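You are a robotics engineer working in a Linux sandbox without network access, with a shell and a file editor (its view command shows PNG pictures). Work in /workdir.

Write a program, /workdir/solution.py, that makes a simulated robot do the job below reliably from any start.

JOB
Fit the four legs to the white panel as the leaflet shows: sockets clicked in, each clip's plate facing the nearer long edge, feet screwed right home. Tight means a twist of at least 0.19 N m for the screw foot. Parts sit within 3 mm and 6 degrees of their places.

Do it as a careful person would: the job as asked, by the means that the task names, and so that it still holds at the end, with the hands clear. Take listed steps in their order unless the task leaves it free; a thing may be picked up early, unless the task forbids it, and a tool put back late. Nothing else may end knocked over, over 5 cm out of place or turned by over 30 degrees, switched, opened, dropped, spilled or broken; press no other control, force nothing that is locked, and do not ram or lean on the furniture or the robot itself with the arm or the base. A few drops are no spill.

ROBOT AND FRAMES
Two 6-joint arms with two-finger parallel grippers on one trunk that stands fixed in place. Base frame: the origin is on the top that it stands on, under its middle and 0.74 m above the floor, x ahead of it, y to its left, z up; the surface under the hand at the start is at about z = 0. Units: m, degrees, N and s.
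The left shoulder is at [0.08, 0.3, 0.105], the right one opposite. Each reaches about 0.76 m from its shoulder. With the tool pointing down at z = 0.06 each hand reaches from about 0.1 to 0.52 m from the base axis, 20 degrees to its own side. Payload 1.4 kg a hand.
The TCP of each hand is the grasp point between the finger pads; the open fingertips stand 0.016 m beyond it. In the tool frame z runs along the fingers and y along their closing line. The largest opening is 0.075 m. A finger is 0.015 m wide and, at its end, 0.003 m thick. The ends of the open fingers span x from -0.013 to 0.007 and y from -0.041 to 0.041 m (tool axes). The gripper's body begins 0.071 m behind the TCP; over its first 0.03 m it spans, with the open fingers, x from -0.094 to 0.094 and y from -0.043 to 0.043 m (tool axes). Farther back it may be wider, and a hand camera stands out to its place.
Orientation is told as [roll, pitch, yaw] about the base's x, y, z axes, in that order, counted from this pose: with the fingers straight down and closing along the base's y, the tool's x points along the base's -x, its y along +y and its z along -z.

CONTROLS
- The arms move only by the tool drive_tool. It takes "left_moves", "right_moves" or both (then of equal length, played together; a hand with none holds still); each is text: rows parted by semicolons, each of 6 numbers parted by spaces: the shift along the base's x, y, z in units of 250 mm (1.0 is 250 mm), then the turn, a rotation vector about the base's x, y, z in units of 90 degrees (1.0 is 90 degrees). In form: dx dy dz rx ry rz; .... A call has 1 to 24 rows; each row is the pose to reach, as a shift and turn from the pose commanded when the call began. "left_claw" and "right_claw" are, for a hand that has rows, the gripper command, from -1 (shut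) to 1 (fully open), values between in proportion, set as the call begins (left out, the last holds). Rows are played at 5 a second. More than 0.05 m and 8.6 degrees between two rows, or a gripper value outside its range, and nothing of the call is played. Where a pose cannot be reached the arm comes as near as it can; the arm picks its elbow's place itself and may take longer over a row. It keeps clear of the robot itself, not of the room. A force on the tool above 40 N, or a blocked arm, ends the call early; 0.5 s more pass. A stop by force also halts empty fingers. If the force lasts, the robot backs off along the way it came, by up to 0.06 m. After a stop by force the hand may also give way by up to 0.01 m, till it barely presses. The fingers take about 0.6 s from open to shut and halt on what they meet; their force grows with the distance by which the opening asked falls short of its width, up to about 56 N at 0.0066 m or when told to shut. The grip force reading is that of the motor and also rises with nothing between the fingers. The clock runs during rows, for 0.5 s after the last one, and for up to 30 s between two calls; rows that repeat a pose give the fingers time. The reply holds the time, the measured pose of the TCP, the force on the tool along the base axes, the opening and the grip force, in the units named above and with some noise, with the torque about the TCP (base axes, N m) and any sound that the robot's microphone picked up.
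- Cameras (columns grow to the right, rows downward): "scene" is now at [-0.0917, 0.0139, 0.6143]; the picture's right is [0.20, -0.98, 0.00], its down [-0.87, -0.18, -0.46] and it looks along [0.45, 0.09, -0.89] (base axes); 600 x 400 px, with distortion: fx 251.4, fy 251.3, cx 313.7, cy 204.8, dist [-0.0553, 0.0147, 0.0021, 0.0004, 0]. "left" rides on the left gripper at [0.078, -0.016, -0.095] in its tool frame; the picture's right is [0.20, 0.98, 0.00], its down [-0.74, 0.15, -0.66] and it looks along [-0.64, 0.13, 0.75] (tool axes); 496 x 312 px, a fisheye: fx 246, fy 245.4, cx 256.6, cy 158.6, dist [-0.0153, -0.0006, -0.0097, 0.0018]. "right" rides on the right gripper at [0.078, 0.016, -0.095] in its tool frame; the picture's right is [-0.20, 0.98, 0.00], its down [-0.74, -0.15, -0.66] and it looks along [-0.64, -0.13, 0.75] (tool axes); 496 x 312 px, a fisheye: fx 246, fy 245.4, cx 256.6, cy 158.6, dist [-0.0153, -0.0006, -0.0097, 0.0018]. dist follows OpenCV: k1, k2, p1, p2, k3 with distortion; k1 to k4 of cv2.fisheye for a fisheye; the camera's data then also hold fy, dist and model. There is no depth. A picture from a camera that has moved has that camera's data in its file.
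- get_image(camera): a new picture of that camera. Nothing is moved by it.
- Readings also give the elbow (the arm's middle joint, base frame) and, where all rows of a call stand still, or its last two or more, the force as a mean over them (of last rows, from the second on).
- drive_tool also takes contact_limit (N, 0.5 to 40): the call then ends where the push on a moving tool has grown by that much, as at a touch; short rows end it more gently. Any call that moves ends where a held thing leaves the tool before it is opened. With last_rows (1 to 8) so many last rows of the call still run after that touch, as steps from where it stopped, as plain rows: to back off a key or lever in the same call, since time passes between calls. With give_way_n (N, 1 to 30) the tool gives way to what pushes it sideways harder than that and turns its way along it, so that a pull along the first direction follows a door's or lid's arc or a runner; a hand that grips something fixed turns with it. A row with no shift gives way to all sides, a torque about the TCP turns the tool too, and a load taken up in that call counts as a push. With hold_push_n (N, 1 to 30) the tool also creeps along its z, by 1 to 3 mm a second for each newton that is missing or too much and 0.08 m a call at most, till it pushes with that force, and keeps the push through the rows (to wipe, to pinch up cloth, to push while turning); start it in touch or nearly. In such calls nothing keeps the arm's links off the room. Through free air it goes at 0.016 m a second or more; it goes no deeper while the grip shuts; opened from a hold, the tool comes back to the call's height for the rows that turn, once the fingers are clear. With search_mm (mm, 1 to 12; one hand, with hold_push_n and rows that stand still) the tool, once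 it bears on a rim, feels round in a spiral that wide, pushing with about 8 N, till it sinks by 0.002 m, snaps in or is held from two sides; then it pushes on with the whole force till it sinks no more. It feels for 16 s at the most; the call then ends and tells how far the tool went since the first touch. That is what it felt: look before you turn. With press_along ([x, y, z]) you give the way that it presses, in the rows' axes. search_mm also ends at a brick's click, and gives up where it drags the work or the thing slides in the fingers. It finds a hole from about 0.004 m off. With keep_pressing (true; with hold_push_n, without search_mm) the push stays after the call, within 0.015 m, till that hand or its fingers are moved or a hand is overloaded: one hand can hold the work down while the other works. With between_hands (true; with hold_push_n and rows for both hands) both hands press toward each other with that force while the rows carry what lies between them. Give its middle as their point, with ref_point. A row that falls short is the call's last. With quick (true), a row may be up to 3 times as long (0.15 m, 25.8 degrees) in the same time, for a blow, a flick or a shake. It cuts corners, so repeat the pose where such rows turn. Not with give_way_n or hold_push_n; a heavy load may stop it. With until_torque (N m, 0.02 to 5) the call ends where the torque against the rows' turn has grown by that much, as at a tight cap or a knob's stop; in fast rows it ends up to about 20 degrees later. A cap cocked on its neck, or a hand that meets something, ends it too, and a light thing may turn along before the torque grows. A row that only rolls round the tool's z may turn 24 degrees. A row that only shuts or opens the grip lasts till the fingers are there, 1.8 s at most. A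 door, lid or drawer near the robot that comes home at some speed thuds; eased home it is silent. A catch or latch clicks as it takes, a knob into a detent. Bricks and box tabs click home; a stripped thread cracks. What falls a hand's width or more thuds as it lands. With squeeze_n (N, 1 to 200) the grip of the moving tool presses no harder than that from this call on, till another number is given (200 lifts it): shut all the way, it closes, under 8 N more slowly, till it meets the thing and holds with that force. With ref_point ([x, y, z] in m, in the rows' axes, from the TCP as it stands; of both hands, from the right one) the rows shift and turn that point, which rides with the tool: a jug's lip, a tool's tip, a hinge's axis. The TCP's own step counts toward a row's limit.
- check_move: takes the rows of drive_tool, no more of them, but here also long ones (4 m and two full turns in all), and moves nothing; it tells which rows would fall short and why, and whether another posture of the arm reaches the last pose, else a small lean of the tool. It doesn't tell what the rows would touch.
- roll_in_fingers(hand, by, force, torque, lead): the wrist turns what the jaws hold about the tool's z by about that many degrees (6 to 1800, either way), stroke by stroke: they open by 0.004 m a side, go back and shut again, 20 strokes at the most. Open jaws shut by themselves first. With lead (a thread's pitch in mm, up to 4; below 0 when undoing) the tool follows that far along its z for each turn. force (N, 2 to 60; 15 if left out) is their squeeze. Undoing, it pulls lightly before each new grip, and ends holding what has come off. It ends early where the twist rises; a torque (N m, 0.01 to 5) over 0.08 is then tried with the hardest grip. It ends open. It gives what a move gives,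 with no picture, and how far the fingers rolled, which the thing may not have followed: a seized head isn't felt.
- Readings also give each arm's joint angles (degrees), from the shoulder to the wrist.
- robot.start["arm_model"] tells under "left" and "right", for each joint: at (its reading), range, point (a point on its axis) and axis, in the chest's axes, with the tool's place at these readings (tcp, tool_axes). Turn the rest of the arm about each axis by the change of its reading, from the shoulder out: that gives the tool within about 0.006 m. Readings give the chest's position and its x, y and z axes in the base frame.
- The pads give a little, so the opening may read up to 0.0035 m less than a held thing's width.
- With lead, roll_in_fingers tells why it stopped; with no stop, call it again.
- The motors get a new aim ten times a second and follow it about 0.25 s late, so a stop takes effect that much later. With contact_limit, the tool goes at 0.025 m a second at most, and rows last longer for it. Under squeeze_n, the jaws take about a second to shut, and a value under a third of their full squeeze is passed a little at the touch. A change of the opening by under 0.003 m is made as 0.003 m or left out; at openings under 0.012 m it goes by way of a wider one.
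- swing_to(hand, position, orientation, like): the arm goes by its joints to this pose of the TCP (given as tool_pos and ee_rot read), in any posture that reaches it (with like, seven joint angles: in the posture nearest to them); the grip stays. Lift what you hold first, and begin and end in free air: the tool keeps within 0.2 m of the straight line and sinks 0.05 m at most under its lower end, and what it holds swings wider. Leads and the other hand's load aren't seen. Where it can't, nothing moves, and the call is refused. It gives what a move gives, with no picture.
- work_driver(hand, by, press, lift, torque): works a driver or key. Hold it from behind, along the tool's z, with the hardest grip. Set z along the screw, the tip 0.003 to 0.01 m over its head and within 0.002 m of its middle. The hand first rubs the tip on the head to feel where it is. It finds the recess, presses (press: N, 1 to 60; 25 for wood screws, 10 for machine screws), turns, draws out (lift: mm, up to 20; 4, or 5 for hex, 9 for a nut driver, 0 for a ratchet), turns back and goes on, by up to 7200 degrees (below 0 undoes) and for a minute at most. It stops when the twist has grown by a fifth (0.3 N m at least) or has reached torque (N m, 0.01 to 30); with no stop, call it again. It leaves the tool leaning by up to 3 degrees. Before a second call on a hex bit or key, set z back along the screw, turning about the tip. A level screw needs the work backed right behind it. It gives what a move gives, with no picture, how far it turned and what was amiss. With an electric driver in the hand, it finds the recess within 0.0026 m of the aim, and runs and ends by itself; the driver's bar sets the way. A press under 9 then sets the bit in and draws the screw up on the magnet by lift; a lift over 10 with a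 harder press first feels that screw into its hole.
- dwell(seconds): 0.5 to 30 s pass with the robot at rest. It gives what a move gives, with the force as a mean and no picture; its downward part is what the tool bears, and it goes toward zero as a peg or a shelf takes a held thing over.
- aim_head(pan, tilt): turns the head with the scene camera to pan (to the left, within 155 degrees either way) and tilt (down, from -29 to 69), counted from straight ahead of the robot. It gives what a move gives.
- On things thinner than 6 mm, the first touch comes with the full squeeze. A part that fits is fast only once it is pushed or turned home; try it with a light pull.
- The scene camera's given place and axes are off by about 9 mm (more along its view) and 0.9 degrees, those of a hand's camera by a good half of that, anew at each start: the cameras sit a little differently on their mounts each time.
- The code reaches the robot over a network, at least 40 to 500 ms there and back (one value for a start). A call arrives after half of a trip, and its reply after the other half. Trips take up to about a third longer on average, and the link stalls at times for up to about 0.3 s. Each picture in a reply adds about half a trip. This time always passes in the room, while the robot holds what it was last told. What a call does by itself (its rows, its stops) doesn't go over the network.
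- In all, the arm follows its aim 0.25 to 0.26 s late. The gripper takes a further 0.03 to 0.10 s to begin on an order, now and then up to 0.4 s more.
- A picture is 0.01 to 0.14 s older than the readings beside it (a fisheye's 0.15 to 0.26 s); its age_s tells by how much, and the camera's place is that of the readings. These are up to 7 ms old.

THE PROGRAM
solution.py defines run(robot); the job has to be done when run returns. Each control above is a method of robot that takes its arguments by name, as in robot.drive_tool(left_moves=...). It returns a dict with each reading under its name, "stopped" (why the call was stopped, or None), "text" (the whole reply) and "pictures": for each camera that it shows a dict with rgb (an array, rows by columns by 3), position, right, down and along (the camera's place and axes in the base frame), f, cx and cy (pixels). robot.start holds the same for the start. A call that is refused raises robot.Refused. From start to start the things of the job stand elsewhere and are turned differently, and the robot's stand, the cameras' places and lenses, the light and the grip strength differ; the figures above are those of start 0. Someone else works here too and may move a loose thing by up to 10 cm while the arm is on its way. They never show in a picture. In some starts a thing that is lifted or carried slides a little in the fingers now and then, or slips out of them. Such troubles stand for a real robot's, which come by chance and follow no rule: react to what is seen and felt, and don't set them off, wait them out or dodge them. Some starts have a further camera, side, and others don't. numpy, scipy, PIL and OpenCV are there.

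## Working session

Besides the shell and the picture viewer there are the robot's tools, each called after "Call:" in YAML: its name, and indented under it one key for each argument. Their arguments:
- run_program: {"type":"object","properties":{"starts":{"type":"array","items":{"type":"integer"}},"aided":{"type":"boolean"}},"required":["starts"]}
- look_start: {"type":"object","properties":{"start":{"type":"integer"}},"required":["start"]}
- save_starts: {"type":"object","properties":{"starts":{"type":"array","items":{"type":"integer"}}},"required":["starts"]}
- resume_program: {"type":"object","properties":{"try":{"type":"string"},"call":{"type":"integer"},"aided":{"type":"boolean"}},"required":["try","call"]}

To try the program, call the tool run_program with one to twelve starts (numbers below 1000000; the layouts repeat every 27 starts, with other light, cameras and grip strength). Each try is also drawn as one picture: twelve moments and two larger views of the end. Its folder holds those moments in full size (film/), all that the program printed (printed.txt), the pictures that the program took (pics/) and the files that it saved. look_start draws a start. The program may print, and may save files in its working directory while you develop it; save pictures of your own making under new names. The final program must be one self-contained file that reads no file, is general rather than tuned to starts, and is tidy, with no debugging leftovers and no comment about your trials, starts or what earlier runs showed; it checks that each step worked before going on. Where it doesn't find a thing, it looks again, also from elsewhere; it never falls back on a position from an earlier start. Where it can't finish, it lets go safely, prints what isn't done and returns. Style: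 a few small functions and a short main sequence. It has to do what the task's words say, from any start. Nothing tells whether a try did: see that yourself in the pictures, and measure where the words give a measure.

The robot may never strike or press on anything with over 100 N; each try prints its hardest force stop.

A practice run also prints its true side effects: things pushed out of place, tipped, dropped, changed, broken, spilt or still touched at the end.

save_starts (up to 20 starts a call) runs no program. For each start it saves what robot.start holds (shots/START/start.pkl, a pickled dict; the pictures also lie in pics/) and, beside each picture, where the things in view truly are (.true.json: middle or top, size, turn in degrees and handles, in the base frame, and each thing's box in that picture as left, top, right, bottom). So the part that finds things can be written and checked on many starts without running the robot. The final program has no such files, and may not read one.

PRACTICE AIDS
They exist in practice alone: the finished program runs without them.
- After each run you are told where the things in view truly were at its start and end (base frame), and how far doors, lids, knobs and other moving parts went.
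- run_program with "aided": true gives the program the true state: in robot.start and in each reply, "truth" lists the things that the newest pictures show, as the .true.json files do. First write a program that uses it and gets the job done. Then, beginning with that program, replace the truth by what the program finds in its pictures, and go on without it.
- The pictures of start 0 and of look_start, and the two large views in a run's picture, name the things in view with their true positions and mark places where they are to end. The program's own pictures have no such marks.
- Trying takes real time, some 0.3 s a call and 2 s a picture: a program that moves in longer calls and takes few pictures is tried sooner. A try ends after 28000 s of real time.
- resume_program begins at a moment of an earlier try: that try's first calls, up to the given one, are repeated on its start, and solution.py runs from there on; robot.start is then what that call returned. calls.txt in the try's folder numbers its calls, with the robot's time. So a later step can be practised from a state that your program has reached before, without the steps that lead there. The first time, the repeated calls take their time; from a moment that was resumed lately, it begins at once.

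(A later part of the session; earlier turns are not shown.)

```bash
cd /workdir && cat src/a_geom.py src/b_view.py src/c_arm.py
```

```text
"""Fits four legs (socket, tube, plinth clip and screw foot) to the white panel."""
import contextlib
import copy

import cv2
import numpy as np
from scipy import ndimage
from scipy.optimize import linear_sum_assignment
from scipy.spatial.transform import Rotation


class Failed(Exception):
    """A step that could not be done."""


# ---------------------------------------------------------------- poses (4 x 4, metres and degrees)

def shift(x=0., y=0., z=0.):
    """The pose that shifts; arrays give a stack of poses."""
    pose = np.tile(np.eye(4), np.broadcast(x, y, z).shape + (1, 1))
    pose[..., 0, 3], pose[..., 1, 3], pose[..., 2, 3] = x, y, z
    return pose


def turn(x=0., y=0., z=0.):
    """The pose that turns by a rotation vector; arrays give a stack of poses."""
    vector = np.stack(np.broadcast_arrays(x, y, z), -1)
    pose = np.tile(np.eye(4), vector.shape[:-1] + (1, 1))
    matrices = Rotation.from_rotvec(vector.reshape(-1, 3), degrees=True).as_matrix()
    pose[..., :3, :3] = matrices.reshape(vector.shape[:-1] + (3, 3))
    return pose


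def place(pose):
    return pose[..., :3, 3]


def apply(pose, points):
    return np.asarray(points) @ pose[..., :3, :3].swapaxes(-1, -2) + pose[..., None, :3, 3]


def turn_between(a, b):
    """The rotation vector, in the base's axes, that leads from pose a to pose b."""
    return Rotation.from_matrix(b[..., :3, :3] @ a[..., :3, :3].swapaxes(-1, -2)).as_rotvec(degrees=True)


def yaw_of(pose):
    return np.degrees(np.arctan2(pose[..., 1, 0], pose[..., 0, 0]))


def norm(vectors):
    return np.linalg.norm(vectors, axis=-1)


def circle(radius, z=0., count=24, start=0, end=360):
    angles = np.radians(np.linspace(start, end, count, endpoint=False))
    return np.stack(np.broadcast_arrays(radius * np.cos(angles), radius * np.sin(angles), z), -1)


def lattice(*axes):
    return np.stack(np.meshgrid(*axes, indexing='ij'), -1).reshape(-1, len(axes))


def solve(residuals, x, rounds=4):
    """Gauss-Newton that discounts outliers. Unknowns and residuals are in units of their expected size."""
    for _ in range(rounds):
        r = residuals(x)
        slopes = np.array([(residuals(x + step) - r) / 1e-3 for step in 1e-3 * np.eye(len(x))])
        weighted = slopes / (1 + (r / 2) ** 2)
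        x = x - np.linalg.solve(weighted @ slopes.T + np.eye(len(x)), weighted @ r + x)
    return x


inv = np.linalg.inv

# ---------------------------------------------------------------- the arms' geometry

FINGERS_DOWN = turn(y=180)
SHOULDERS = {'left': np.array([0.06, 0.3, 0.105]), 'right': np.array([0.06, -0.3, 0.105])}
JOINT_RANGE = np.array([[-146, -88, 2, -88, -88, -118], [146, 118, 175, 88, 88, 118]])
LINKS = [shift(x=0.02), shift(z=0.264), shift(-0.06, 0, 0.245), shift(z=0.074), shift(), shift(0.044, 0, 0.1663)]


def link_poses(side, joints):
    """The poses at the ends of the six links; the last is the tool's."""
    pose, poses = shift(*SHOULDERS[side]), []
    for angle, axis, link in zip(np.moveaxis(joints, -1, 0), 'zyyyxz', LINKS):
        pose = pose @ turn(**{axis: angle}) @ link
        poses.append(pose)
    return poses


def tool_at(side, joints):
    return link_poses(side, joints)[-1]


def joints_for(side, tool):
    """The joint angles for a pose of the tool, or nan where the arm is too short."""
    x, y, z = np.moveaxis(place(tool @ inv(LINKS[-1])) - SHOULDERS[side], -1, 0)
    swing = np.degrees(np.arctan2(y, x))
    wrist = (turn(z=-swing) @ tool)[..., :3, :3]
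    pitch = np.arctan2(wrist[..., 0, 2], wrist[..., 2, 2]) % (2 * np.pi)
    x, z = np.hypot(x, y) - 0.02 - 0.074 * np.sin(pitch), z - 0.074 * np.cos(pitch)
    upper, lower = 0.264, np.hypot(0.06, 0.245)
    cosine = (x * x + z * z - upper ** 2 - lower ** 2) / (2 * upper * lower)
    bend = np.arccos(np.where(abs(cosine) <= 1, cosine, np.nan))
    shoulder = np.arctan2(x, z) - np.arctan2(lower * np.sin(bend), upper + lower * np.cos(bend))
    elbow = bend + np.arctan2(0.06, 0.245)
    return np.degrees(np.stack([np.radians(swing), shoulder, elbow, pitch - shoulder - elbow,
                                -np.arcsin(wrist[..., 1, 2].clip(-1, 1)),
                                np.arctan2(wrist[..., 1, 0], wrist[..., 1, 1])], -1))


def joint_room(joints):
    """Degrees left to the nearest end of a joint's range."""
    return np.nan_to_num(np.minimum(joints - JOINT_RANGE[0], JOINT_RANGE[1] - joints).min(-1), nan=-99)


# ---------------------------------------------------------------- pictures

RED, BLUE = 0, 2


def sample(image, pixels):
    return ndimage.map_coordinates(image, [pixels[..., 1], pixels[..., 0]], order=1, mode='nearest')


def given_pose(picture):
    pose = shift(*picture['position'])
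    pose[:3, :3] = np.transpose([picture['right'], picture['down'], picture['along']])
    return pose


class View:
    """A picture with its lens, its pose and a map of the pixels that show the room."""

    def __init__(self, picture, pose):
        self.lens, self.pose = picture, pose
        self.mingled = ()  # the kinds of part that are not seen against wood
        self.rgb = cv2.GaussianBlur(picture['rgb'].astype(np.float32), (0, 0), 0.7)
        rows, columns = np.indices(self.rgb.shape[:2])
        self.free = np.zeros(rows.shape, np.uint8)
        self.free[3:-3, 3:-3] = 1
        if picture['model'] == 'fisheye':
            self.free[np.hypot(columns - picture['cx'], rows - picture['cy']) > 1.03 * picture['f']] = 0

    def project(self, points, pose=None):
        x, y, z = np.moveaxis(apply(inv(self.pose if pose is None else pose), points), -1, 0)
        k, radius = self.lens['dist'], np.hypot(x, y) + 1e-9
        if self.lens['model'] == 'fisheye':
            angle = np.minimum(np.arctan2(radius, z), 1.4)
            scale = angle * np.polyval([k[3], k[2], k[1], k[0], 1], angle ** 2) / radius
            x, y = x * scale, y * scale
        else:
            z = np.maximum(z, radius / 5)
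            x, y, r2 = x / z, y / z, (radius / z) ** 2
            scale = np.polyval([k[4], k[1], k[0], 1], r2) + 2 * (k[2] * y + k[3] * x)
            x, y = x * scale + k[3] * r2, y * scale + k[2] * r2
        return np.stack([self.lens['cx'] + self.lens['f'] * x, self.lens['cy'] + self.lens['fy'] * y], -1)

    def shows(self, pixels):
        return sample(self.free, pixels) > 0

    def hide(self, points, margin=3):
        """Rules out the pixels of a convex body."""
        hull = cv2.convexHull(np.int32(self.project(points).round()))
        cv2.fillConvexPoly(self.free, hull, 0)
        cv2.polylines(self.free, [hull], True, 0, 2 * margin)

    def rise(self, dark, light, channel):
        """The rise in brightness from some pixels to others, and their mean brightness."""
        if channel is None:
            (red, _), (blue, level) = self.rise(dark, light, RED), self.rise(dark, light, BLUE)
            return np.hypot(red, blue), level
        dark, light = sample(self.rgb[..., channel], dark), sample(self.rgb[..., channel], light)
        return light - dark, (light + dark) / 2

    def edges(self, points, outwards, along, reach, channel):
        """Seeks a rise in a channel (None: any change) across an outline: gives pixels, normals and rises."""
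        pixels = self.project(points)
        tangents = self.project(points + 1e-4 * along) - pixels
        normals = tangents[:, ::-1] * [1, -1] / (norm(tangents)[:, None] + 1e-12)
        normals *= np.sign(((self.project(points + 1e-4 * outwards) - pixels) * normals).sum(1))[:, None]
        steps = np.arange(-reach - 1, reach + 1.1, 0.5)
        across = pixels[:, None] + steps[:, None] * normals[:, None]
        rises = self.rise(across[:, :-2], across[:, 2:], channel)[0]
        best = rises[:, 1:-1].argmax(1) + 1
        before, peak, after = (rises[np.arange(len(best)), best + k] for k in (-1, 0, 1))
        offsets = steps[best + 1] + 0.25 * np.clip((before - after) / (before - 2 * peak + after - 1e-6), -2, 2)
        found = pixels + offsets[:, None] * normals
        sure = self.shows(pixels) & self.shows(found) & (peak >= np.maximum(before, after))
        return found, normals, peak * sure


# ---------------------------------------------------------------- the arms

OPEN = 0.075
FINGER = [(0.016, -0.001, 0.003), (0, -0.015, 0.005), (-0.02, -0.035, 0.011), (-0.04, -0.06, 0.018),
          (-0.055, -0.095, 0.026), (-0.085, -0.095, 0.028)]  # cross sections: z, back edge, thickness
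STIFFNESS = np.array([80, 80, 80, 10, 10, 10])  # N m per radian
MOST_LEAD = np.array([9.2, 9.2, 9.2, 16, 16, 16])  # with a joint's aim farther ahead, the arm may count as blocked
FRICTION = np.array([0.2, 0.35, 0.5, 0.3, 0.3, 0.3])  # how far each joint trails its aim
BACKLASH = np.array([0.14, 0.01, 0.01, 0.02, 0.05, 0.05])  # play that the readings do not show
SMALL_TURNS = turn(*np.transpose(sorted(lattice(*[np.arange(-7.5, 8, 1.5)] * 3), key=norm)))


def box(xs, ys, zs):
    return lattice(xs, ys, zs)


def hand_blocks(width):
    """The fingers and their slide as convex blocks in the tool's frame."""
    blocks = [box([-0.095, 0.007], [-0.045, 0.045], [-0.085, -0.07])]
    for side in (-1, 1):
        cuts = [box([back, 0.007], side * (width / 2 + np.array([0, thick])), [z]) for z, back, thick in FINGER]
        blocks += [np.vstack(pair) for pair in zip(cuts, cuts[1:])]
    return blocks


def gravity_load(joints):
    """The torque that the arm's own weight puts on each joint."""
    shoulder, elbow, wrist = np.moveaxis(np.sin(np.radians(np.cumsum(joints[..., 1:4], -1) - [0, 14, 0])), -1, 0)
    loads = np.cumsum([1.6 * wrist, 5.1 * elbow, 8.4 * shoulder], 0)[::-1]
    return np.stack([0 * wrist, *loads, 0 * wrist, 0 * wrist], -1)


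def strain(lead):
    return (abs(lead) / MOST_LEAD).max(-1)


class Arm:
    """One arm. Its poses are true ones: the readings corrected by the calibration."""

    def __init__(self, robot, side):
        self.robot, self.side, self.sign = robot, side, np.sign(SHOULDERS[side][1])
        self.offsets, self.sag, self.play = np.zeros((3, 6))
        self.joints = self.held = None
        self.base, self.clicks, self.adrift = np.eye(4), 0, False
        self.read(robot.start)
        self.aim = self.joints
        self.mount = self.given_mount = inv(tool_at(side, self.joints)) @ given_pose(robot.start['pictures'][side])

    def read(self, reply):
        reading = shift(*reply[self.side + '_tool_pos'])
        reading[:3, :3] = Rotation.from_euler('xyz', reply[self.side + '_ee_rot'], degrees=True).as_matrix()
        joints = joints_for(self.side, reading @ FINGERS_DOWN)
        if self.joints is not None:
            self.play = np.clip(self.play + joints - self.joints, -BACKLASH, BACKLASH)
        self.joints, self.reply = joints, reply
        self.width = reply[self.side + '_grip_width']
        self.force, self.torque = (np.array(reply[self.side + name]) for name in ('_wrist_force', '_torque'))
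        heard = ' '.join(line for line in reply['text'].splitlines() if line.startswith('heard'))
        self.clicks += ('snap' in heard) - ('pop' in heard)
        return reply

    def links(self, joints):
        true_joints = joints + self.offsets + self.sag * gravity_load(joints)
        return [self.base @ link for link in link_poses(self.side, true_joints)]

    def true_tool(self, joints):
        return self.links(joints)[-1]

    @property
    def tool(self):
        return self.true_tool(self.joints - self.play)

    def readings_for(self, tool):
        joints = joints_for(self.side, inv(self.base) @ tool) - self.offsets
        return joints - self.sag * gravity_load(joints - self.sag * gravity_load(joints))

    def drive(self, aims, width=None, **options):
        """One call through the given joint aims; tells whether it got to the end."""
        start, poses = tool_at(self.side, self.aim), tool_at(self.side, np.array(aims))
        rows = np.hstack([(place(poses) - place(start)) / 0.25, turn_between(start, poses) / 90])
        options[self.side + '_moves'] = '; '.join(' '.join('%.6f' % value for value in row) for row in rows)
        if width is not None:
            options[self.side + '_claw'] = float(np.clip(2 * width / OPEN - 1, -1, 1))
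        self.aim = aims[-1]
        reply = self.read(self.robot.drive_tool(**options))
        TRACE(self, len(aims))
        slack = strain(self.aim - self.joints) > 0.85 and norm(self.force) < 14  # a block after the rows is not told
        if slack and not reply['stopped']: DEBUG('!! silent')  # DEBUG
        short = slack or bool(reply['stopped']) or 'out of reach' in reply['text']
        if short or self.adrift:
            self.anchor()
        return not short

    def anchor(self):
        """After a stop the robot's aim is unknown, until a swing to where the arm stands sets it anew."""
        spot, angles, joints = (list(self.reply[self.side + key]) for key in ('_tool_pos', '_ee_rot', '_joint angles'))
        try:
            reply = self.read(self.robot.swing_to(hand=self.side, position=spot, orientation=angles, like=joints))
            self.adrift = bool(reply['stopped'])
        except self.robot.Refused:
            DEBUG('!! anchor refused')
            self.adrift = True
        self.aim = self.joints

    def follow(self, path, step=0.04):
        """Goes through a list of joint angles; tells whether it got to the end."""
        if joint_room(np.array(path)).min() < -6:
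            raise Failed('a pose is out of the %s arm\'s reach' % self.side)
        corners = np.vstack([self.aim, np.clip(path, *JOINT_RANGE)])
        fine = np.vstack([np.linspace(a, b, 40) for a, b in zip(corners, corners[1:])])
        poses = tool_at(self.side, fine)
        steps = np.maximum(norm(np.diff(place(poses), axis=0)) / step, norm(turn_between(poses[:-1], poses[1:])) / 7)
        way = np.r_[0, np.cumsum(steps)]
        marks = np.linspace(0, way[-1], int(way[-1]) + 2)[1:]
        aims = np.transpose([np.interp(marks, way, column) for column in fine.T])
        return all(self.drive(aims[first:first + 24]) for first in range(0, len(aims), 24))

    def step_to(self, tool):
        """A short move that allows for the joints' friction. At the end of a joint's range the tool leans a little."""
        goals = self.readings_for(tool @ SMALL_TURNS)
        error = goals[(joint_room(goals) > 1).argmax()] - (self.joints - self.play)
        way = np.sign(error) * (abs(error) > 0.06)
        extra = np.maximum(0, 0.6 * FRICTION - way * (self.aim - self.joints))
        return self.follow([self.aim + way * (abs(error) + extra)])

    def slide_to(self, tool, step=0.012):
        """Goes straight to a pose, step by step; tells whether nothing held it up."""
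        start, way, turned = self.tool, place(tool) - place(self.tool), turn_between(self.tool, tool)
        for part in np.linspace(0, 1, 2 + int(max(norm(way) / step, norm(turned) / 4)))[1:]:
            pose = turn(*part * turned) @ start
            pose[:3, 3] = place(start) + part * way
            stepped = self.step_to(pose)
            lag, push = np.array([place(pose) - place(self.tool), -self.force]) @ way / (norm(way) + 1e-9)
            if not stepped or lag > (0.0015 if push > 18 else 0.004 + step / 5):
                return False
        return True

    def settle(self, tool, within=0.0007, tries=6):
        for _ in range(tries):
            if norm(place(self.tool) - place(tool)) < within and norm(turn_between(self.tool, tool)) < 1:
                break
            self.step_to(tool)

    def lead(self, joints, point, force, moment=0):
        """How far the aims must lead the joints for a force at a point, and a moment."""
        links = self.links(joints)
        pivots = [SHOULDERS[self.side]] + [place(link) for link in links]
        return np.degrees(np.stack([(link[..., :3, axis] * (np.cross(point - pivot, force) + moment)).sum(-1)
                                    for link, pivot, axis in zip(links, pivots, (2, 1, 1, 1, 0, 2))], -1) / STIFFNESS)

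    def push(self, force):
        """Presses the held part down from where it stands."""
        lead = self.lead(self.joints, place(self.tool @ self.held.pose), [0, 0, -force])
        return self.follow([self.joints + lead], 0.008)

    def grip(self, width, squeeze=200):
        self.drive([self.aim], width, squeeze_n=squeeze)

    def hide_in(self, view):
        for block in hand_blocks(self.width):
            view.hide(apply(self.tool, block))

    def look(self, whole=False):
        """A view from the hand's camera; the fingers are ruled out unless the whole is asked for."""
        self.drive([self.aim])
        view = View(self.robot.get_image(camera=self.side)['pictures'][self.side], self.tool @ self.mount)
        view.joints = self.joints - self.play
        view.tool, view.width = self.tool, self.width  # DEBUG
        if not whole:
            self.hide_in(view)
        return view
```

```bash
cd /workdir && cat src/d_room.py src/e_cal.py
```

```text
# ---------------------------------------------------------------- keeping clear of things

def block(x, y, top, half_x=0., half_y=0., radius=0., yaw=0.):
    """An obstacle: an upright box with rounded corners that stands on the table."""
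    return [x, y, top, half_x, half_y, radius, np.radians(yaw)]


def gaps(points, blocks):
    """The distance from each point to the nearest obstacle; below 0 inside."""
    x, y, z = np.moveaxis(np.asarray(points, np.float32), -1, 0)
    nearest = z
    for x0, y0, top, half_x, half_y, radius, yaw in np.array(blocks, np.float32):
        a = abs((x - x0) * np.cos(yaw) + (y - y0) * np.sin(yaw)) - half_x
        b = abs((y - y0) * np.cos(yaw) - (x - x0) * np.sin(yaw)) - half_y
        aside, above = np.sqrt(a.clip(0) ** 2 + b.clip(0) ** 2) - radius, z - top
        nearest = np.minimum(nearest, np.sqrt(aside.clip(0) ** 2 + above.clip(0) ** 2)
                             + np.maximum(aside, above).clip(None, 0))
    return nearest


def balls(start, end, radius, count):
    return np.c_[np.linspace(start, end, count), np.full(count, radius)]


def finger_balls(width):
    """The fingers as balls (x, y, z, radius) in the tool's frame."""
    rows = []
    for side in (-1, 1):
        for z, back, thick in FINGER[:5]:
            y, count = side * (width + thick) / 2, 2 + int((0.007 - back) / 0.02)
            rows.append(balls([0.007 - thick / 2, y, z], [back + thick / 2, y, z], thick / 2, count))
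    return np.vstack(rows)


def body_balls(side):
    """The rest of the hand, with its camera."""
    camera = [0.08, -0.016 * np.sign(SHOULDERS[side][1]), -0.1]
    return np.vstack([balls([x, -0.032, -0.084], [x, 0.032, -0.084], 0.014, 4) for x in (-0.005, -0.03, -0.058, -0.083)]
                     + [balls([-0.044, 0, -0.11], [-0.044, 0, -0.2], 0.036, 4),
                        balls([0.01, 0, -0.107], camera, 0.01, 4), balls(camera, camera, 0.022, 1)])


ARM_BALLS = {1: balls([0, 0, -0.1], [0, 0, 0], 0.05, 2), 2: balls([0, 0, -0.2], [0, 0, 0], 0.04, 5),
             3: balls([0, 0, 0], [-0.06, 0, 0], 0.038, 3)}  # by link
STANDS = [block(0, 0, 0.7, radius=0.045)] + [block(x, y, top, *size) for x, y, _ in SHOULDERS.values()
                                             for top, size in ((0.14, (0.015, 0.01, 0.035)), (0.02, (0.036, 0.1)))]
RACK_TOP = 0.026
RACKS = block(0.3, 0.1, RACK_TOP + 0.001, 1, 1)  # they look like the table, so they are taken to be everywhere


def ball_gaps(poses, shape, blocks):
    return (gaps(apply(poses, shape[:, :3]), blocks) - shape[:, 3]).min(-1)


def self_gap(arm, joints, width):
    """How far the hand stays from where the robot would stop it, to keep it off its own body."""
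    links, (x, y, _) = link_poses(arm.side, joints), SHOULDERS[arm.side]
    finger = np.array([[0, 0.002, 0.004, 0.061], [-0.009, 0.006, -0.058, 0.077], [-0.074, 0.006, -0.063, 0.078]])
    finger[:, 1] += width / 2
    hand = np.vstack([finger, finger * [1, -1, 1, 1], [0.087, -0.018 * arm.sign, -0.112, 0.069],
                      [-0.045, 0, -0.188, 0.089], [-0.031, 0, -0.067, 0.103]])
    points = apply(links[-1], hand[:, :3])
    upper_arm = np.moveaxis(apply(links[1], [[0, 0, -0.264], [-0.036, 0, 0]])[..., None, :], -3, 0)
    stand, pole = np.array([[[x, y - 0.072, 0.035], [x, y + 0.072, 0.035]], [[0.02, 0, 0], [-0.17, 0, 0.5]]])
    nearest = np.inf
    for (start, end), slack in (upper_arm, 0), (stand, 0.006), (pole, 0):
        part = (((points - start) * (end - start)).sum(-1) / norm(end - start) ** 2).clip(0, 1)
        nearest = np.minimum(nearest, norm(points - start - part[..., None] * (end - start)) + slack)
    wrist_out = place(inv(links[0]) @ links[3])[..., 0] - 0.01  # over the shoulder's axis the arm would spin round
    return np.minimum((nearest - hand[:, 3]).min(-1), wrist_out)


def clearance(arm, joints, blocks, width=OPEN, load=None):
    """How far the arm, and the balls of its load, stay from the obstacles."""
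    links = arm.links(joints)
    fingers = np.vstack([finger_balls(width)] + ([] if load is None else [load]))
    return np.min([self_gap(arm, joints, width), ball_gaps(links[-1], fingers, blocks + STANDS),
                   ball_gaps(links[-1], body_balls(arm.side), blocks + STANDS + [RACKS])]
                  + [ball_gaps(links[k], link, blocks + STANDS[:1]) for k, link in ARM_BALLS.items()], 0)


def plan_way(arm, goal, blocks, load=None):
    """Joint angles that lead to the goal through free air. From both ends, random ways grow toward postures with the
    hand raised and drawn in, until two of them can be joined."""
    ends, random = np.array([arm.joints, goal]), np.random.default_rng(0)
    room, tips = clearance(arm, ends, blocks, arm.width, load), place(tool_at(arm.side, ends))

    def free(starts, stops):
        steps = np.linspace(starts, stops, 17)
        wanted = (room - 0.002 + 0.2 * norm(place(tool_at(arm.side, steps))[..., None, :] - tips)).min(-1)
        return (clearance(arm, steps, blocks, arm.width, load) >= wanted.clip(None, 0.025)).all(0)

    def grown(ways):
        ways = ways[random.integers(len(ways), size=200)]
        last = ways[:, -1]
        drawn_in = random.normal(last * [1, 0, 0, 0, 0, 1] + [0, -38, 115, 50, 0, 0], [30, 18, 25, 35, 22, 60])
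        stops = last + (np.clip(drawn_in, *(JOINT_RANGE + [[4], [-4]])) - last) * random.random((200, 1)) ** 2
        longer, good = np.concatenate([ways, stops[:, None]], 1), free(last, stops)
        return longer[np.resize(good.nonzero()[0], 200)] if good.any() else np.concatenate([ways, last[:, None]], 1)

    out, back = ends[:, None, None]
    for depth in range(8):
        ways = np.concatenate([out, back[:, ::-1]], 1)
        ways = ways[np.argsort((abs(np.diff(ways, axis=1)) @ [2, 2, 2, 1, 1, 0.5]).sum(1))]
        for group in np.array_split(ways, len(ways) // 25 + 1):
            joined = free(group[:, depth], group[:, depth + 1])
            if joined.any():
                return group[joined.argmax(), 1:]
        out, back = grown(out), grown(back)
    raise Failed('no free way for the %s arm' % arm.side)


# ---------------------------------------------------------------- the panel, and calibration on it

PANEL_TOP, PANEL_HALF = 0.018, (0.12, 0.15)
HOLES = np.array([[0.07, -0.1, 0], [0.07, 0.1, 0], [-0.07, -0.1, 0], [-0.07, 0.1, 0]])
HOLE_RADIUS = 0.0073
CELL = 0.004
MAP = lattice(np.arange(-0.12, 0.72, CELL), np.arange(-0.68, 0.96, CELL)).reshape(210, -1, 2)


def map_points(z):
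    return np.dstack([MAP, np.full(MAP.shape[:2], z)]).reshape(-1, 3)


def from_above(view, z):
    """The view's colours on a level map at height z, and the cells that it shows."""
    pixels = view.project(map_points(z)).reshape(MAP.shape).astype(np.float32)
    return cv2.remap(view.rgb, pixels, None, cv2.INTER_LINEAR), view.shows(pixels)


def head_view(robot, pan, tilt):
    robot.aim_head(pan=pan, tilt=tilt)
    picture = robot.get_image(camera='scene')['pictures']['scene']
    return View(picture, given_pose(picture))


def find_panel(view):
    """The rough pose of the white oblong with wood around it, or None."""
    rgb, seen = from_above(view, PANEL_TOP)
    blue = rgb[..., BLUE] / (rgb[..., RED] + 1)
    wood = np.median(blue[seen & (MAP[..., 0] > 0) & (MAP[..., 0] < 0.45) & (abs(MAP[..., 1]) < 0.5)])
    white = np.float32(seen & (blue > 1.35 * wood) & (rgb[..., RED] > 0.6 * np.median(rgb[seen][:, RED])))
    cells = np.c_[lattice(*[np.arange(-50, 51) * CELL] * 2), np.zeros(101 ** 2)]
    fits = []
    for yaw in range(-20, 21, 2):
        beyond = (abs(apply(turn(z=-yaw), cells)[:, :2]) - PANEL_HALF).max(1).reshape(101, 101)
        inside, around = (beyond < 0) & (beyond > -0.03), (beyond > 0) & (beyond < 0.025)
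        score = cv2.filter2D(white, -1, inside / inside.sum() - around / around.sum(), borderType=cv2.BORDER_CONSTANT)
        fits.append((score.max(), yaw, *MAP.reshape(-1, 2)[score.argmax()]))
    score, yaw, x, y = max(fits)
    return shift(x, y, PANEL_TOP) @ turn(z=yaw) if score > 0.5 else None


def panel_outline(panel, eye):
    """Points on the holes' rims and the panel's edges, with the ways to the white side and along them."""
    rim = circle(1, count=16)
    points, inwards = [hole + HOLE_RADIUS * rim for hole in HOLES], [rim] * 4
    for axis, sign in (0, 1), (0, -1), (1, 1), (1, -1):
        out, along = sign * np.eye(3)[axis], np.eye(3)[1 - axis]
        steps = np.linspace(0.03, PANEL_HALF[1 - axis] - 0.01, 10)
        if axis == 1 or (place(inv(panel) @ eye) - PANEL_HALF[axis] * out) @ out < 0:  # the long sides are white too
            points.append(PANEL_HALF[axis] * out + np.r_[steps, -steps][:, None] * along)
            inwards.append(np.tile(-out, (20, 1)))
    return np.vstack(points), np.vstack(inwards), np.cross(np.vstack(inwards), [0, 0, 1])


def panel_edges(view, panel, reach):
    """Measures the panel's outline: points in its frame, the pixels where they show and the normals there."""
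    points, inwards, along = panel_outline(panel, view.pose)
    rotation = panel[:3, :3].T
    found, normals, rise = view.edges(apply(panel, points), inwards @ rotation, along @ rotation, reach, BLUE)
    return points[rise > 8], found[rise > 8], normals[rise > 8]


def panel_holes(view, panel, reach):
    """As panel_edges, for the holes' middles alone, which can be told from much farther off."""
    blue = view.rgb[..., BLUE]
    around = cv2.morphologyEx(blue, cv2.MORPH_CLOSE, cv2.getStructuringElement(cv2.MORPH_ELLIPSE, (29, 29)))
    *_, stats, middles = cv2.connectedComponentsWithStats(np.uint8(blue < 0.72 * around))
    spots = [np.full(2, -999.)]
    for k, (_, _, width, height, area) in enumerate(stats):
        if 12 < area < 600 and area > 0.55 * width * height:
            ring = sample(blue, middles[k] + circle(max(width, height) / 2 + 4)[:, :2])
            if ring.std() < 0.08 * ring.mean() and ring.mean() > np.percentile(blue, 60):
                spots.append(middles[k])
    spots, expected = np.array(spots), view.project(apply(panel, HOLES))
    slides = (spots[:, None] - expected).reshape(-1, 2)
    misses = norm(expected[:, None] + slides[:, None, None] - spots)
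    best = np.argmin(misses.min(2).clip(0, 15).sum(1) + 10 * (norm(slides) / reach) ** 2)
    met = misses[best].min(1) < 15
    met &= met.sum() >= 3
    found = spots[misses[best].argmin(1)[met]]
    return np.repeat(HOLES[met], 2, 0), np.repeat(found, 2, 0), np.tile(np.eye(2), (met.sum(), 1))


def fingertips(arm, views):
    """The tips of the open fingers in the tool's frame, and their pixels: what stays dark in all views."""
    tips = np.array([[0.005, side * (OPEN / 2 + 0.0014), 0.015] for side in (-1, 1)])
    still, pixels = np.percentile([view.rgb[..., RED] for view in views], 70, axis=0).astype(np.float32), []
    for corner in np.int32(views[0].project(tips, arm.given_mount)) - [45, 30]:
        patch = cv2.resize(still[corner[1]:corner[1] + 80, corner[0]:corner[0] + 90], None, fx=4, fy=4)
        labels = ndimage.label(patch < (np.percentile(patch[-20:], 10) + np.percentile(patch[:160], 60)) / 2)[0]
        rows, columns = np.nonzero(labels == np.bincount(labels[-1])[1:].argmax() + 1)
        pixels.append(corner + np.array([columns[rows < rows.min() + 8].mean(), rows.min() - 0.5]) / 4 - 0.375)
    return tips, np.array(pixels)


def calibration_postures(arm, panel, blocks, lens, random, count=9):
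    """Postures, as unlike as may be, from which the hand's camera sees all four holes."""
    bearing = np.degrees(np.arctan2(*(place(panel) - SHOULDERS[arm.side])[1::-1]))
    joints = random.uniform([bearing - 60, -35, 30, 30, -40, -105], [bearing + 60, 50, 130, 84, 40, 105], (40000, 6))
    joints = joints[gravity_load(joints)[:, 1] > 1]  # with less load, the shoulder falls through its play
    cameras = tool_at(arm.side, joints) @ arm.given_mount
    pixels = lens.project(apply(panel, HOLES), cameras)
    roomy = ndimage.distance_transform_edt(lens.free) > 12
    good = sample(np.uint8(roomy), pixels).all(1) & (place(cameras)[:, 2] < 0.3)
    good &= norm(place(cameras) - place(panel)) < 0.42
    joints = joints[good]
    joints = joints[clearance(arm, joints, blocks) > 0.03]
    if len(joints) < count:
        raise Failed('the %s hand has no view of the panel' % arm.side)
    chosen = [np.argmin(norm(joints - arm.joints))]
    while len(chosen) < count:
        chosen.append(norm((joints[:, None] - joints[chosen]) / joints.std(0)).min(1).argmax())
    return sorted(joints[chosen], key=lambda q: q[5])


def calibrate(views, rough):
    """Fits each arm's joint offsets, sag and camera mount to its views of the panel; gives the panel's pose,
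    or None where the views do not agree."""
    tips = {arm: fingertips(arm, views[arm]) for arm in views}

    def adopt(x):
        for arm, own in zip(views, x[3:].reshape(-1, 20)):
            arm.offsets = own[:6] * [1.5, 0.7, 1, 2, 2, 3.5]
            arm.sag = np.r_[0, [0.03, 0.09, 0.15] + own[6:9] * [0.03, 0.06, 0.12], 0, 0]
            arm.mount = arm.given_mount @ shift(*own[9:12] * 0.004) @ turn(*own[12:15] * 0.5)
            stand = shift(*SHOULDERS[arm.side])
            arm.base = stand @ shift(*own[15:18] * 0.003) @ turn(*own[18:] * 0.5 - [0, 0.5]) @ inv(stand)
            for view, tool in zip(views[arm], arm.true_tool(np.array([view.joints for view in views[arm]]))):
                view.pose = tool @ arm.mount
        return shift(*x[:2] * 0.01) @ rough @ turn(z=x[2] * 2)

    def residuals(x):
        panel = adopt(x)
        misses = [((view.project(apply(panel, points)) - found) * normals).sum(1) / noise
                  for view, points, found, normals in marks]
        for arm, (points, found) in tips.items():
            misses += [(views[arm][0].project(points, arm.mount) - found).ravel() / 2] * 40
        return np.concatenate(misses)

    x = np.zeros(3 + 20 * len(views))
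    for measure, reach, noise in (panel_holes, 40, 8), (panel_holes, 15, 2), (panel_edges, 4, 1), (panel_edges, 2, 1):
        panel = adopt(x)
        marks = [(view, *measure(view, panel, reach)) for arm in views for view in views[arm]]
        x = solve(residuals, x)
    misses = abs(residuals(x))
    DUMP('cal', dict(rough=rough, mounts=[arm.given_mount for arm in views], views=[[slim(v) for v in views[arm]] for arm in views]))  # DEBUG
    DEBUG('cal', np.median(misses) * noise, len(misses), place(adopt(x)), x[2] * 2, x[3:].reshape(-1, 20).round(1), misses[-164:-156] * 2)
    agreed = np.median(misses) < 1 and len(misses) > 50 * len(marks)
    panel = adopt(x * agreed)
    return panel if agreed else None
```

```bash
cd /workdir && cat src/f_parts.py src/g_grasp.py src/h_survey.py
```

```text
# ---------------------------------------------------------------- the parts and their outlines

# A part's frame has its origin in the middle of its lower end and z along its axis; a clip's plate faces +x.
# Its profile is made of convex pieces, each a list of (radius, z).
PROFILES = {'socket': [[(0.007, 0), (0.007, 0.012)], [(0.0268, 0.0125), (0.0268, 0.016)],
                       [(0.0196, 0.016), (0.0196, 0.04)]],
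            'tube': [[(0.0158, 0), (0.0158, 0.095)]],
            'clip': [[(0.0205, 0), (0.0205, 0.018)]],
            'foot': [[(0.0105, 0), (0.0105, 0.024)], [(0.0256, 0.024), (0.0256, 0.0355), (0.023, 0.038)]]}
HEIGHT = {'panel': 0, 'socket': 0.04, 'tube': 0.095, 'clip': 0.018, 'foot': 0.038}
RESTS = {'socket': {0: 0.02, 30: 0.02, 106: 0.025}, 'tube': {0: 0.0475, 90: 0.016}, 'clip': {0: 0.009, 90: 0.03},
         'foot': {0: 0.019, 58: 0.019, 180: 0.019}}  # the tilts at which a part lies still, and its middle's height
LEAST_SCORE = {'socket': 0.32, 'tube': 0.32, 'clip': 0.4, 'foot': 0.32}  # the share of its outline that has to show
MOUTH = {'socket': 0.017, 'tube': 0.0122}
CLIP = np.vstack([circle(0.0166, 0, 15, 0, 161), circle(0.0205, 0, 14, 150, 12),  # half of its cross section
                  [[0.0205, 0.006, 0], [0.026, 0.006, 0], [0.026, 0.022, 0], [0.03, 0.022, 0]]])


def sides(corners, spacing=0.004):
    """Points along a line of corners, and its direction at each."""
    steps = np.diff(corners, axis=0)
    counts = np.maximum(1, np.round(norm(steps) / spacing)).astype(int)
    side = np.repeat(np.arange(len(steps)), counts)
    parts = (np.cumsum(counts)[side] - np.arange(len(side)) - 0.5) / counts[side]
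    return np.array([corners[side] + parts[:, None] * steps[side], (steps / norm(steps)[:, None])[side]])


def silhouette(kind, eye):
    """The outline of a round part as seen from a point in its frame."""
    sight = ([0, 0, HEIGHT[kind] / 2] - eye) / norm([0, 0, HEIGHT[kind] / 2] - eye)
    across = np.linalg.svd([sight])[2][1:].T

    def flat(points):
        return np.float32((points - eye) @ across / ((points - eye) @ sight)[:, None])

    pieces = [np.vstack([circle(radius, z, 40) for radius, z in piece]) for piece in PROFILES[kind]]
    hulls = [piece[cv2.convexHull(flat(piece), returnPoints=False).ravel()] for piece in pieces]
    outline = []
    for hull in hulls:
        points, along = sides(np.vstack([hull, hull[:1]]))
        outwards = np.cross(along, points - eye)
        outwards *= np.sign(((points - hull.mean(0)) * outwards).sum(1))[:, None] / norm(outwards)[:, None]
        others = [flat(other) for other in hulls if other is not hull]
        bare = [all(cv2.pointPolygonTest(other, spot, False) < 0 for other in others) for spot in flat(points).tolist()]
        outline.append(np.array([points, outwards, along])[:, bare])
    return np.concatenate(outline, 1)


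def clip_outline(eye, top_only):
    """The edges of a clip that show from a point in its frame."""
    section, top = np.vstack([CLIP, CLIP[::-1] * [1, -1, 1]]), [0, 0, HEIGHT['clip']]
    points, along = sides(section + top)
    if top_only:
        return points, np.cross(along, [0, 0, 1]), along
    uprights = [corner + [[0, 0, 0], top] for side in (-1, 1) for corner in CLIP[[14, 15, -2, -1]] * [1, side, 1]]
    lines = [section + top, section + [0, 0, 0.0005]] + uprights
    points, along = np.concatenate([sides(line, 0.003) for line in lines], 1)
    solid = cv2.erode(cv2.fillPoly(np.zeros((400, 400), np.uint8), [np.int32(section[:, :2] / 0.0002 + 200)], 1), None)
    leave = np.minimum((top[2] * (eye[2] > points[:, 2]) - points[:, 2]) / (eye[2] - points[:, 2]), 0.05 / norm(eye))
    rays = np.linspace(points, points + (eye - points) * leave[:, None], 25)
    hidden = sample(solid, rays / 0.0002 + 200).any(0)
    return np.array([points, np.cross(along, points - eye), along])[:, ~hidden]


def outline(kind, eye, over_wood):
    """Points where a part shows an edge, the ways to its brighter side, and the ways along it."""
    top = HEIGHT[kind]
    if kind == 'panel':
        return panel_outline(np.eye(4), shift(*eye))
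    if kind == 'clip':
        return clip_outline(eye, over_wood)
    edges = silhouette(kind, eye)
    if kind == 'foot' or eye[2] < top + 0.03:
        return edges
    rim = circle(1, 0, 24)
    mouth = np.array([MOUTH[kind] * rim + [0, 0, top], rim, np.cross(rim, [0, 0, 1])])
    if kind == 'tube':  # its top is a bright ring
        ring = np.array([0.0153 * rim + [0, 0, top], -rim, np.cross(rim, [0, 0, 1])])
        edges = np.concatenate([edges[:, edges[0, :, 2] < top - 0.002], ring[:, rim @ eye > 0.03]], 1)
    return np.concatenate([edges, mouth], 1)


def outline_in(view, kind, pose):
    points, outwards, along = outline(kind, place(inv(pose) @ view.pose), kind not in view.mingled)
    return points, outwards @ pose[:3, :3].T, along @ pose[:3, :3].T


def channel_of(view, kind):
    """Wood is less blue than the panel or a clip, and redder than the rest; against other things any change will do."""
    return None if kind in view.mingled else BLUE if kind in ('panel', 'clip') else RED


def contrast(views, kind, pose, slides, blur=2.5):
    """How well the views show the part's outline at the pose, for each of some slides of it."""
    total, count = 0, 0
    for view in views:
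        points, outwards, _ = outline_in(view, kind, pose)
        points = apply(pose, points)
        pixels = view.project(points)
        normals = view.project(points + 1e-4 * outwards) - pixels
        normals *= blur / (norm(normals)[:, None] + 1e-12)
        pixels = view.project(points + slides[:, None])
        rise, level = view.rise(pixels - normals, pixels + normals, channel_of(view, kind))
        seen = view.shows(pixels + normals) & view.shows(pixels - normals)
        total = total + (np.clip(rise / (level + 10) / (0.35 if kind == 'clip' else 0.6), -1, 1) * seen).sum(1)
        count = count + 0.7 * seen.sum(1) + 0.3 * len(points)
    return total / count


def refine(views, kind, pose, freedom, reaches=(6, 3, 2)):
    """Fits the part's outline to the edges in the views; freedom holds the expected shifts and turns."""
    middle = shift(z=HEIGHT[kind] / 2)
    free = np.nonzero(freedom)[0]

    def moved(x):
        change = np.zeros(6)
        change[free] = x[:len(free)] * np.array(freedom)[free]
        return shift(*change[:3]) @ pose @ middle @ turn(*change[3:]) @ inv(middle)

    def residuals(x):
        now, slips = moved(x), np.r_[x[len(free):], 0, 0].reshape(-1, 2) * 0.7
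        return np.concatenate([((view.project(apply(now, points)) + slip - found) * normals).sum(1)
                               for slip, (view, points, found, normals) in zip(slips, marks)]) / (0.35 * reach)

    x = np.zeros(len(free) + 2 * len(views) - 2)  # all views but the last may be a little off
    for reach in reaches:
        marks, now, count = [], moved(x), 0
        for view in views:
            points, outwards, along = outline_in(view, kind, now)
            found, normals, rise = view.edges(apply(now, points), outwards, along, reach + (view is not views[-1]),
                                              channel_of(view, kind))
            marks.append((view, points[rise > 4], found[rise > 4], normals[rise > 4]))
            count += 0.7 * view.shows(found).sum() + 0.3 * len(points)
        x = solve(residuals, x, 3)
    return moved(x), (1 / (1 + residuals(x) ** 2)).sum() / count


def best(fits):
    return max(fits, key=lambda fit: fit[1])


def loose_turns(kind, pose):
    """How far a loose part may be turned from a guess."""
    if kind == 'socket' or pose[2, 2] < 0.99:
        return [8, 8, 0]
    return {'tube': [1, 1, 0], 'clip': [3, 3, 8], 'foot': [3, 3, 0]}[kind]


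def resting(kind, spot, tilt, count):
    """Poses of a part that lies at a tilt over a spot, facing so many ways."""
    yaws = np.linspace(0, 360, count if tilt % 180 or kind == 'clip' else 1, endpoint=False)
    return shift(*spot) @ shift(z=RESTS[kind][tilt]) @ turn(z=yaws) @ turn(y=tilt) @ shift(z=-HEIGHT[kind] / 2)


def find_part(views, kind, spot, reach=0.02, floors=(-0.008, 0, 0.008)):
    """The pose of a part that lies near a spot, and how much of its outline the views bear out."""
    steps = np.arange(-reach, reach + 1e-6, 0.0025 if kind == 'clip' else 0.004)
    slides, guesses = lattice(steps, steps, [0] if kind == 'clip' else floors), []
    for tilt in RESTS[kind] if kind != 'clip' or kind in views[0].mingled else [0]:
        poses = resting(kind, spot, tilt, 30 if kind == 'clip' else min(tilt, 90) // 4)
        scores = np.array([contrast(views, kind, pose, slides) for pose in poses])
        guesses += [(scores[k].max(), shift(*slides[scores[k].argmax()]) @ poses[k], 0.03 * (tilt > 60))
                    for k in np.argsort(-scores.max(1))[:2 + (kind == 'clip')]]
    fits = [(refine(views, kind, pose, [0.005] * 3 + loose_turns(kind, pose), (5, 4, 3, 2)), doubt)
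            for _, pose, doubt in sorted(guesses, key=lambda guess: -guess[0])[:4]]
    return best((pose, score - doubt) for (pose, score), doubt in fits)
# ---------------------------------------------------------------- choosing a grasp

GRIP_WIDTH = {'socket': 0.039, 'tube': 0.032, 'clip': 0.041, 'foot': 0.051}
TIP_HEIGHT = {'socket': 0.023, 'tube': 0.075, 'clip': 0.006, 'foot': 0.028}  # of the fingertips on the part
LEANS = np.arange(-45, 66, 5)
SPINS = np.arange(0, 360, 10)
LIFT = 0.045
BACK = 0.05
BEHIND_POLE = -105  # the left arm's swing from which the camera's pole is in its way
NO_FORCE, DOWN = np.array([[0, 0, 0], [0, 0, -1]])


class Part:
    def __init__(self, kind, pose, origin=None):
        self.kind, self.pose, self.origin = kind, pose, origin

    @property
    def middle(self):
        return place(self.pose @ shift(z=HEIGHT[self.kind] / 2))

    def blocks(self):
        if self.kind == 'clip':
            x, y, top = place(self.pose @ shift(0.028, 0, 0.018))
            return [block(x, y, top, 0.002, 0.022, yaw=yaw_of(self.pose)),
                    block(*place(self.pose @ shift(z=0.018)), radius=0.021)]
        lean = np.hypot(*self.pose[:2, 2])
        return [block(*place(self.pose @ shift(z=z)) + [0, 0, lean * radius], radius=radius)
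                for (_, low), (radius, high), *_ in PROFILES[self.kind]
                for z in np.arange(high, low, -0.02 / (lean + 0.01))]

    def balls(self):
        ends = apply(self.pose, [[0, 0, min(0.016, HEIGHT[self.kind] / 2)], [0, 0, HEIGHT[self.kind] - 0.012]])
        return balls(*ends, {'clip': 0.034, 'tube': 0.018}.get(self.kind, 0.028), 5)

    def hide_in(self, view, lowest=0):
        for piece in PROFILES[self.kind]:
            view.hide(apply(self.pose, np.vstack([circle(radius, max(z, lowest)) for radius, z in piece])))
        if self.kind == 'clip':
            view.hide(apply(self.pose, box([0.026, 0.03], [-0.022, 0.022], [0, 0.018])))


def grasps(kind):
    """Poses of the tool in a part's frame, by lean and by spin about its axis."""
    leans, spins = LEANS[:, None], SPINS[None]
    deeper = np.where(kind == 'tube', 0.01, 0.) + 0 * leans
    on_axis = shift(-0.002 + 0.004 * (leans < 0), 0, deeper - 0.015)
    return turn(z=spins) @ shift(z=TIP_HEIGHT[kind] + deeper) @ turn(y=-leans) @ FINGERS_DOWN @ on_axis


def opening(kind):
    return min(GRIP_WIDTH[kind] + 0.018, OPEN)


def backed(tool, by):
    return tool @ shift(z=-by)


def risks(arm, tools, blocks, width, force=NO_FORCE, slack=0):
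    """How awkward it is to pass through each list of tool poses, and push at the first; inf where it cannot be done.
    Slack takes so many degrees and millimetres off the margins."""
    joints = arm.readings_for(np.stack(tools))
    able = joint_room(joints).min(0) > 3 - slack
    risk = np.full(able.shape, np.inf)
    if able.any():
        joints = joints[:, able]
        pressing = joints[0] + arm.lead(joints[0], place(tools[0][able]), force)
        room = np.minimum(joint_room(joints).min(0), joint_room(pressing) + 2)
        free = np.minimum(clearance(arm, joints, blocks, width).min(0), self_gap(arm, pressing, width - 0.018))
        awkward = (joints[0, :, 4] / 50) ** 2 + (joints[0, :, 5] / 100) ** 2 + (np.ptp(joints, axis=0).max(1) / 40) ** 4
        awkward += 2 * (gravity_load(joints[0])[:, 1] < 0.5) + (norm(pressing - joints[0]) / 20) ** 2
        awkward += ((strain(pressing - joints[0]) - 1).clip(0) / 0.13) ** 2
        awkward += 8 * np.exp(-free / 0.004) + 4 * np.exp(-room / 5) + 3 * (arm.sign * joints[0, :, 0] < BEHIND_POLE)
        risk[able] = np.where((free > -0.001 * (1 + slack)) & (room > 3 - slack), awkward, np.inf)
    return risk


def grasp_risks(arm, kind, pose, blocks, lift=LIFT, back=BACK, force=NO_FORCE):
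    """The risk of each grasp of a part at a pose, with the ways straight up and straight back from there."""
    tools = pose @ grasps(kind)
    aside = abs((SPINS + 90) % 180 - 90) * (kind == 'clip')  # the fingers must miss both a clip's plate and its gap
    risk = np.full(tools.shape[:2], np.inf)
    tools = tools[:, aside <= 20]
    way = [tools, shift(z=lift / 2) @ tools, shift(z=lift) @ tools] + [backed(tools, back / k) for k in (1, 2) if back]
    risk[:, aside <= 20] = risks(arm, way, blocks, opening(kind), force)
    lowest = apply(pose @ grasps(kind), finger_balls(opening(kind))[:, :3])[..., 2].min(-1)
    dip = min(RACK_TOP, place(pose @ shift(z=TIP_HEIGHT[kind]))[2]) - lowest  # a low finger may meet a rack
    return risk + (aside / 25) ** 2 + ((LEANS[:, None] - 15) / 35) ** 2 + (dip.clip(0) / 0.006) ** 2


def paired(kind, pick, put):
    """The risks of picking a part up and putting it down; a round part may be put down at any spin."""
    return pick + (put if kind == 'clip' else put.min(1, keepdims=True))


# ---------------------------------------------------------------- surveying the table

TABLE = (MAP[..., 0] > -0.08) & (MAP[..., 0] < 0.56) & (MAP[..., 1] > -0.56) & (MAP[..., 1] < 0.86)
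REACH = {'socket': 0.012, 'tube': 0.02, 'clip': 0.02, 'foot': 0.012}  # how far a part may lie from its patch
FLOORS = -0.004, 0.004, 0.013, 0.022, 0.03  # from the table to the top of a rack


def colours(view, z):
    """Maps of the cells at height z that the view shows as wood, as black, as grey and as white."""
    rgb, seen = from_above(view, z)
    blue, red = (rgb[..., BLUE] + 4) / (rgb[..., RED] + 4), rgb[..., RED]
    blue = blue / np.percentile(blue[seen & TABLE], 25)
    red = red / np.median(red[seen & TABLE & (blue < 1.15)])
    black = red < 0.42 + 0.6 * np.clip(blue - 1, 0, 0.3)
    wood = ~black & (blue < 1.25)
    grey = ~black & (blue > 1.55) & (red < 1.1)
    return np.float32([wood, black, grey, ~wood & ~black & ~grey]) * seen


def oblong(half, middle=(0, 0), yaw=0):
    """How far the cells of a filter lie outside an oblong."""
    cells = np.c_[lattice(*[np.arange(-65, 66) * CELL] * 2), np.zeros(131 ** 2)]
    return (abs(apply(turn(z=-yaw), cells)[:, :2] - middle) - half).max(1).reshape(131, 131)


def find_leaflet(views, panel):
    """The leaning leaflet as obstacles, found by its lower edge."""
    wood, *others = sum(colours(view, 0) for view in views)
    paper = (sum(others) - wood) / (sum(others) + wood + 1)
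    paper[gaps(map_points(0.01), panel_blocks(panel)).reshape(paper.shape) < 0] = 0
    fits = []
    for yaw in range(-30, 31, 2):
        beyond = oblong((0.02, 0.21), (0.02, 0), yaw)
        inside, around = beyond < 0, (beyond > 0) & (oblong((0.03, 0.25), (0, 0), yaw) < 0)
        score = cv2.filter2D(paper, -1, inside / inside.sum() - around / around.sum(), borderType=cv2.BORDER_CONSTANT)
        score[MAP[..., 0] < panel[0, 3] + PANEL_HALF[0]] = 0
        fits.append((score.max(), yaw, *MAP.reshape(-1, 2)[score.argmax()]))
    score, yaw, x, y = max(fits)
    DEBUG('leaflet', score, yaw, place(shift(x, y) @ turn(z=yaw) @ shift(0.0965)))
    if score < 0.5:
        raise Failed('the leaflet is not to be seen')
    return [block(*place(shift(x, y) @ turn(z=yaw) @ shift(0.15 + z / 2))[:2], z + 0.055, 0.155, 0.215, yaw=yaw)
            for z in np.arange(0, 0.25, 0.055)]


def panel_blocks(panel):
    yaw = yaw_of(panel)
    clamps = apply(panel, [[0, side * (PANEL_HALF[1] + 0.014), 0] for side in (-1, 1)])
    return [block(*place(panel), *PANEL_HALF, yaw=yaw)] + [block(x, y, *size, yaw=yaw) for x, y, _ in clamps
                                                           for size in ((0.024, 0.013, 0.026), (0.031, 0.008, 0.008))]


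def peaks(share, least, open_cells):
    """The places where a map has its highest values."""
    share = share * open_cells
    tops = (share == ndimage.maximum_filter(share, 13)) & (share > least)
    return MAP[tops][np.argsort(-share[tops])]


def best_views(views, point):
    """The three views that show most of a point's surroundings from nearest."""
    def worth(view):
        return view.shows(view.project(circle(0.025) + point)).mean() ** 2 / norm(place(view.pose) - point)

    return sorted(views, key=worth)[-3:]


def likely_parts(views, open_cells, kinds):
    """Parts of some kinds fitted to the black and the grey patches, each with its score."""
    wood, black, grey, white = sum(colours(view, 0.035) for view in views)
    sites = [(kind, [*spot, 0]) for kind in kinds if kind != 'clip'
             for spot in peaks(cv2.GaussianBlur(black / (black + 2 * wood + white + 0.5), (0, 0), 2), 0.4, open_cells)]
    for z in (0, RACK_TOP) * ('clip' in kinds):
        wood, black, grey, white = sum(colours(view, z + 0.013) for view in views)
        sites += [('clip', [*spot, z]) for spot in
                  peaks(cv2.GaussianBlur(grey / (grey + black + wood + white + 0.5), (0, 0), 4), 0.1, open_cells)]
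    fits = [(kind, *find_part(best_views(views, np.add(spot, [0, 0, 0.025])), kind, spot, REACH[kind], FLOORS))
            for kind, spot in sites]
    return [(Part(kind, pose), score) for kind, pose, score in fits if score > LEAST_SCORE[kind]]


def loose_parts(views, fixed, wanted):
    """Shares the wanted kinds out among the things that the views show, since some kinds look much alike."""
    things, open_cells = {}, TABLE & (gaps(map_points(RACK_TOP + 0.001), fixed + STANDS).reshape(TABLE.shape) > 0.008)
    for part, score in sorted(likely_parts(views, open_cells, KINDS), key=lambda fit: -fit[1]):
        spot = [*part.middle[:2], 0.015]
        thing = next((other for other in things if gaps(spot, other.blocks()) < 0.01), part)
        things.setdefault(thing, {}).setdefault(part.kind, (part, score))
    fits = [[thing.get(kind, (None, 0)) for kind in wanted] for thing in things.values()]
    scores = np.reshape([score for row in fits for _, score in row], (len(fits), len(wanted)))
    for r, c in zip(*linear_sum_assignment(-scores)):  # DEBUG
        if fits[r][c][0]: DEBUG('site', wanted[c], fits[r][c][1], {k: round(float(v[1]), 2) for k, v in list(things.values())[r].items()}, TRUE(fits[r][c][0]))  # DEBUG
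    return [fits[row][column][0] for row, column in zip(*linear_sum_assignment(-scores)) if scores[row, column]]
```

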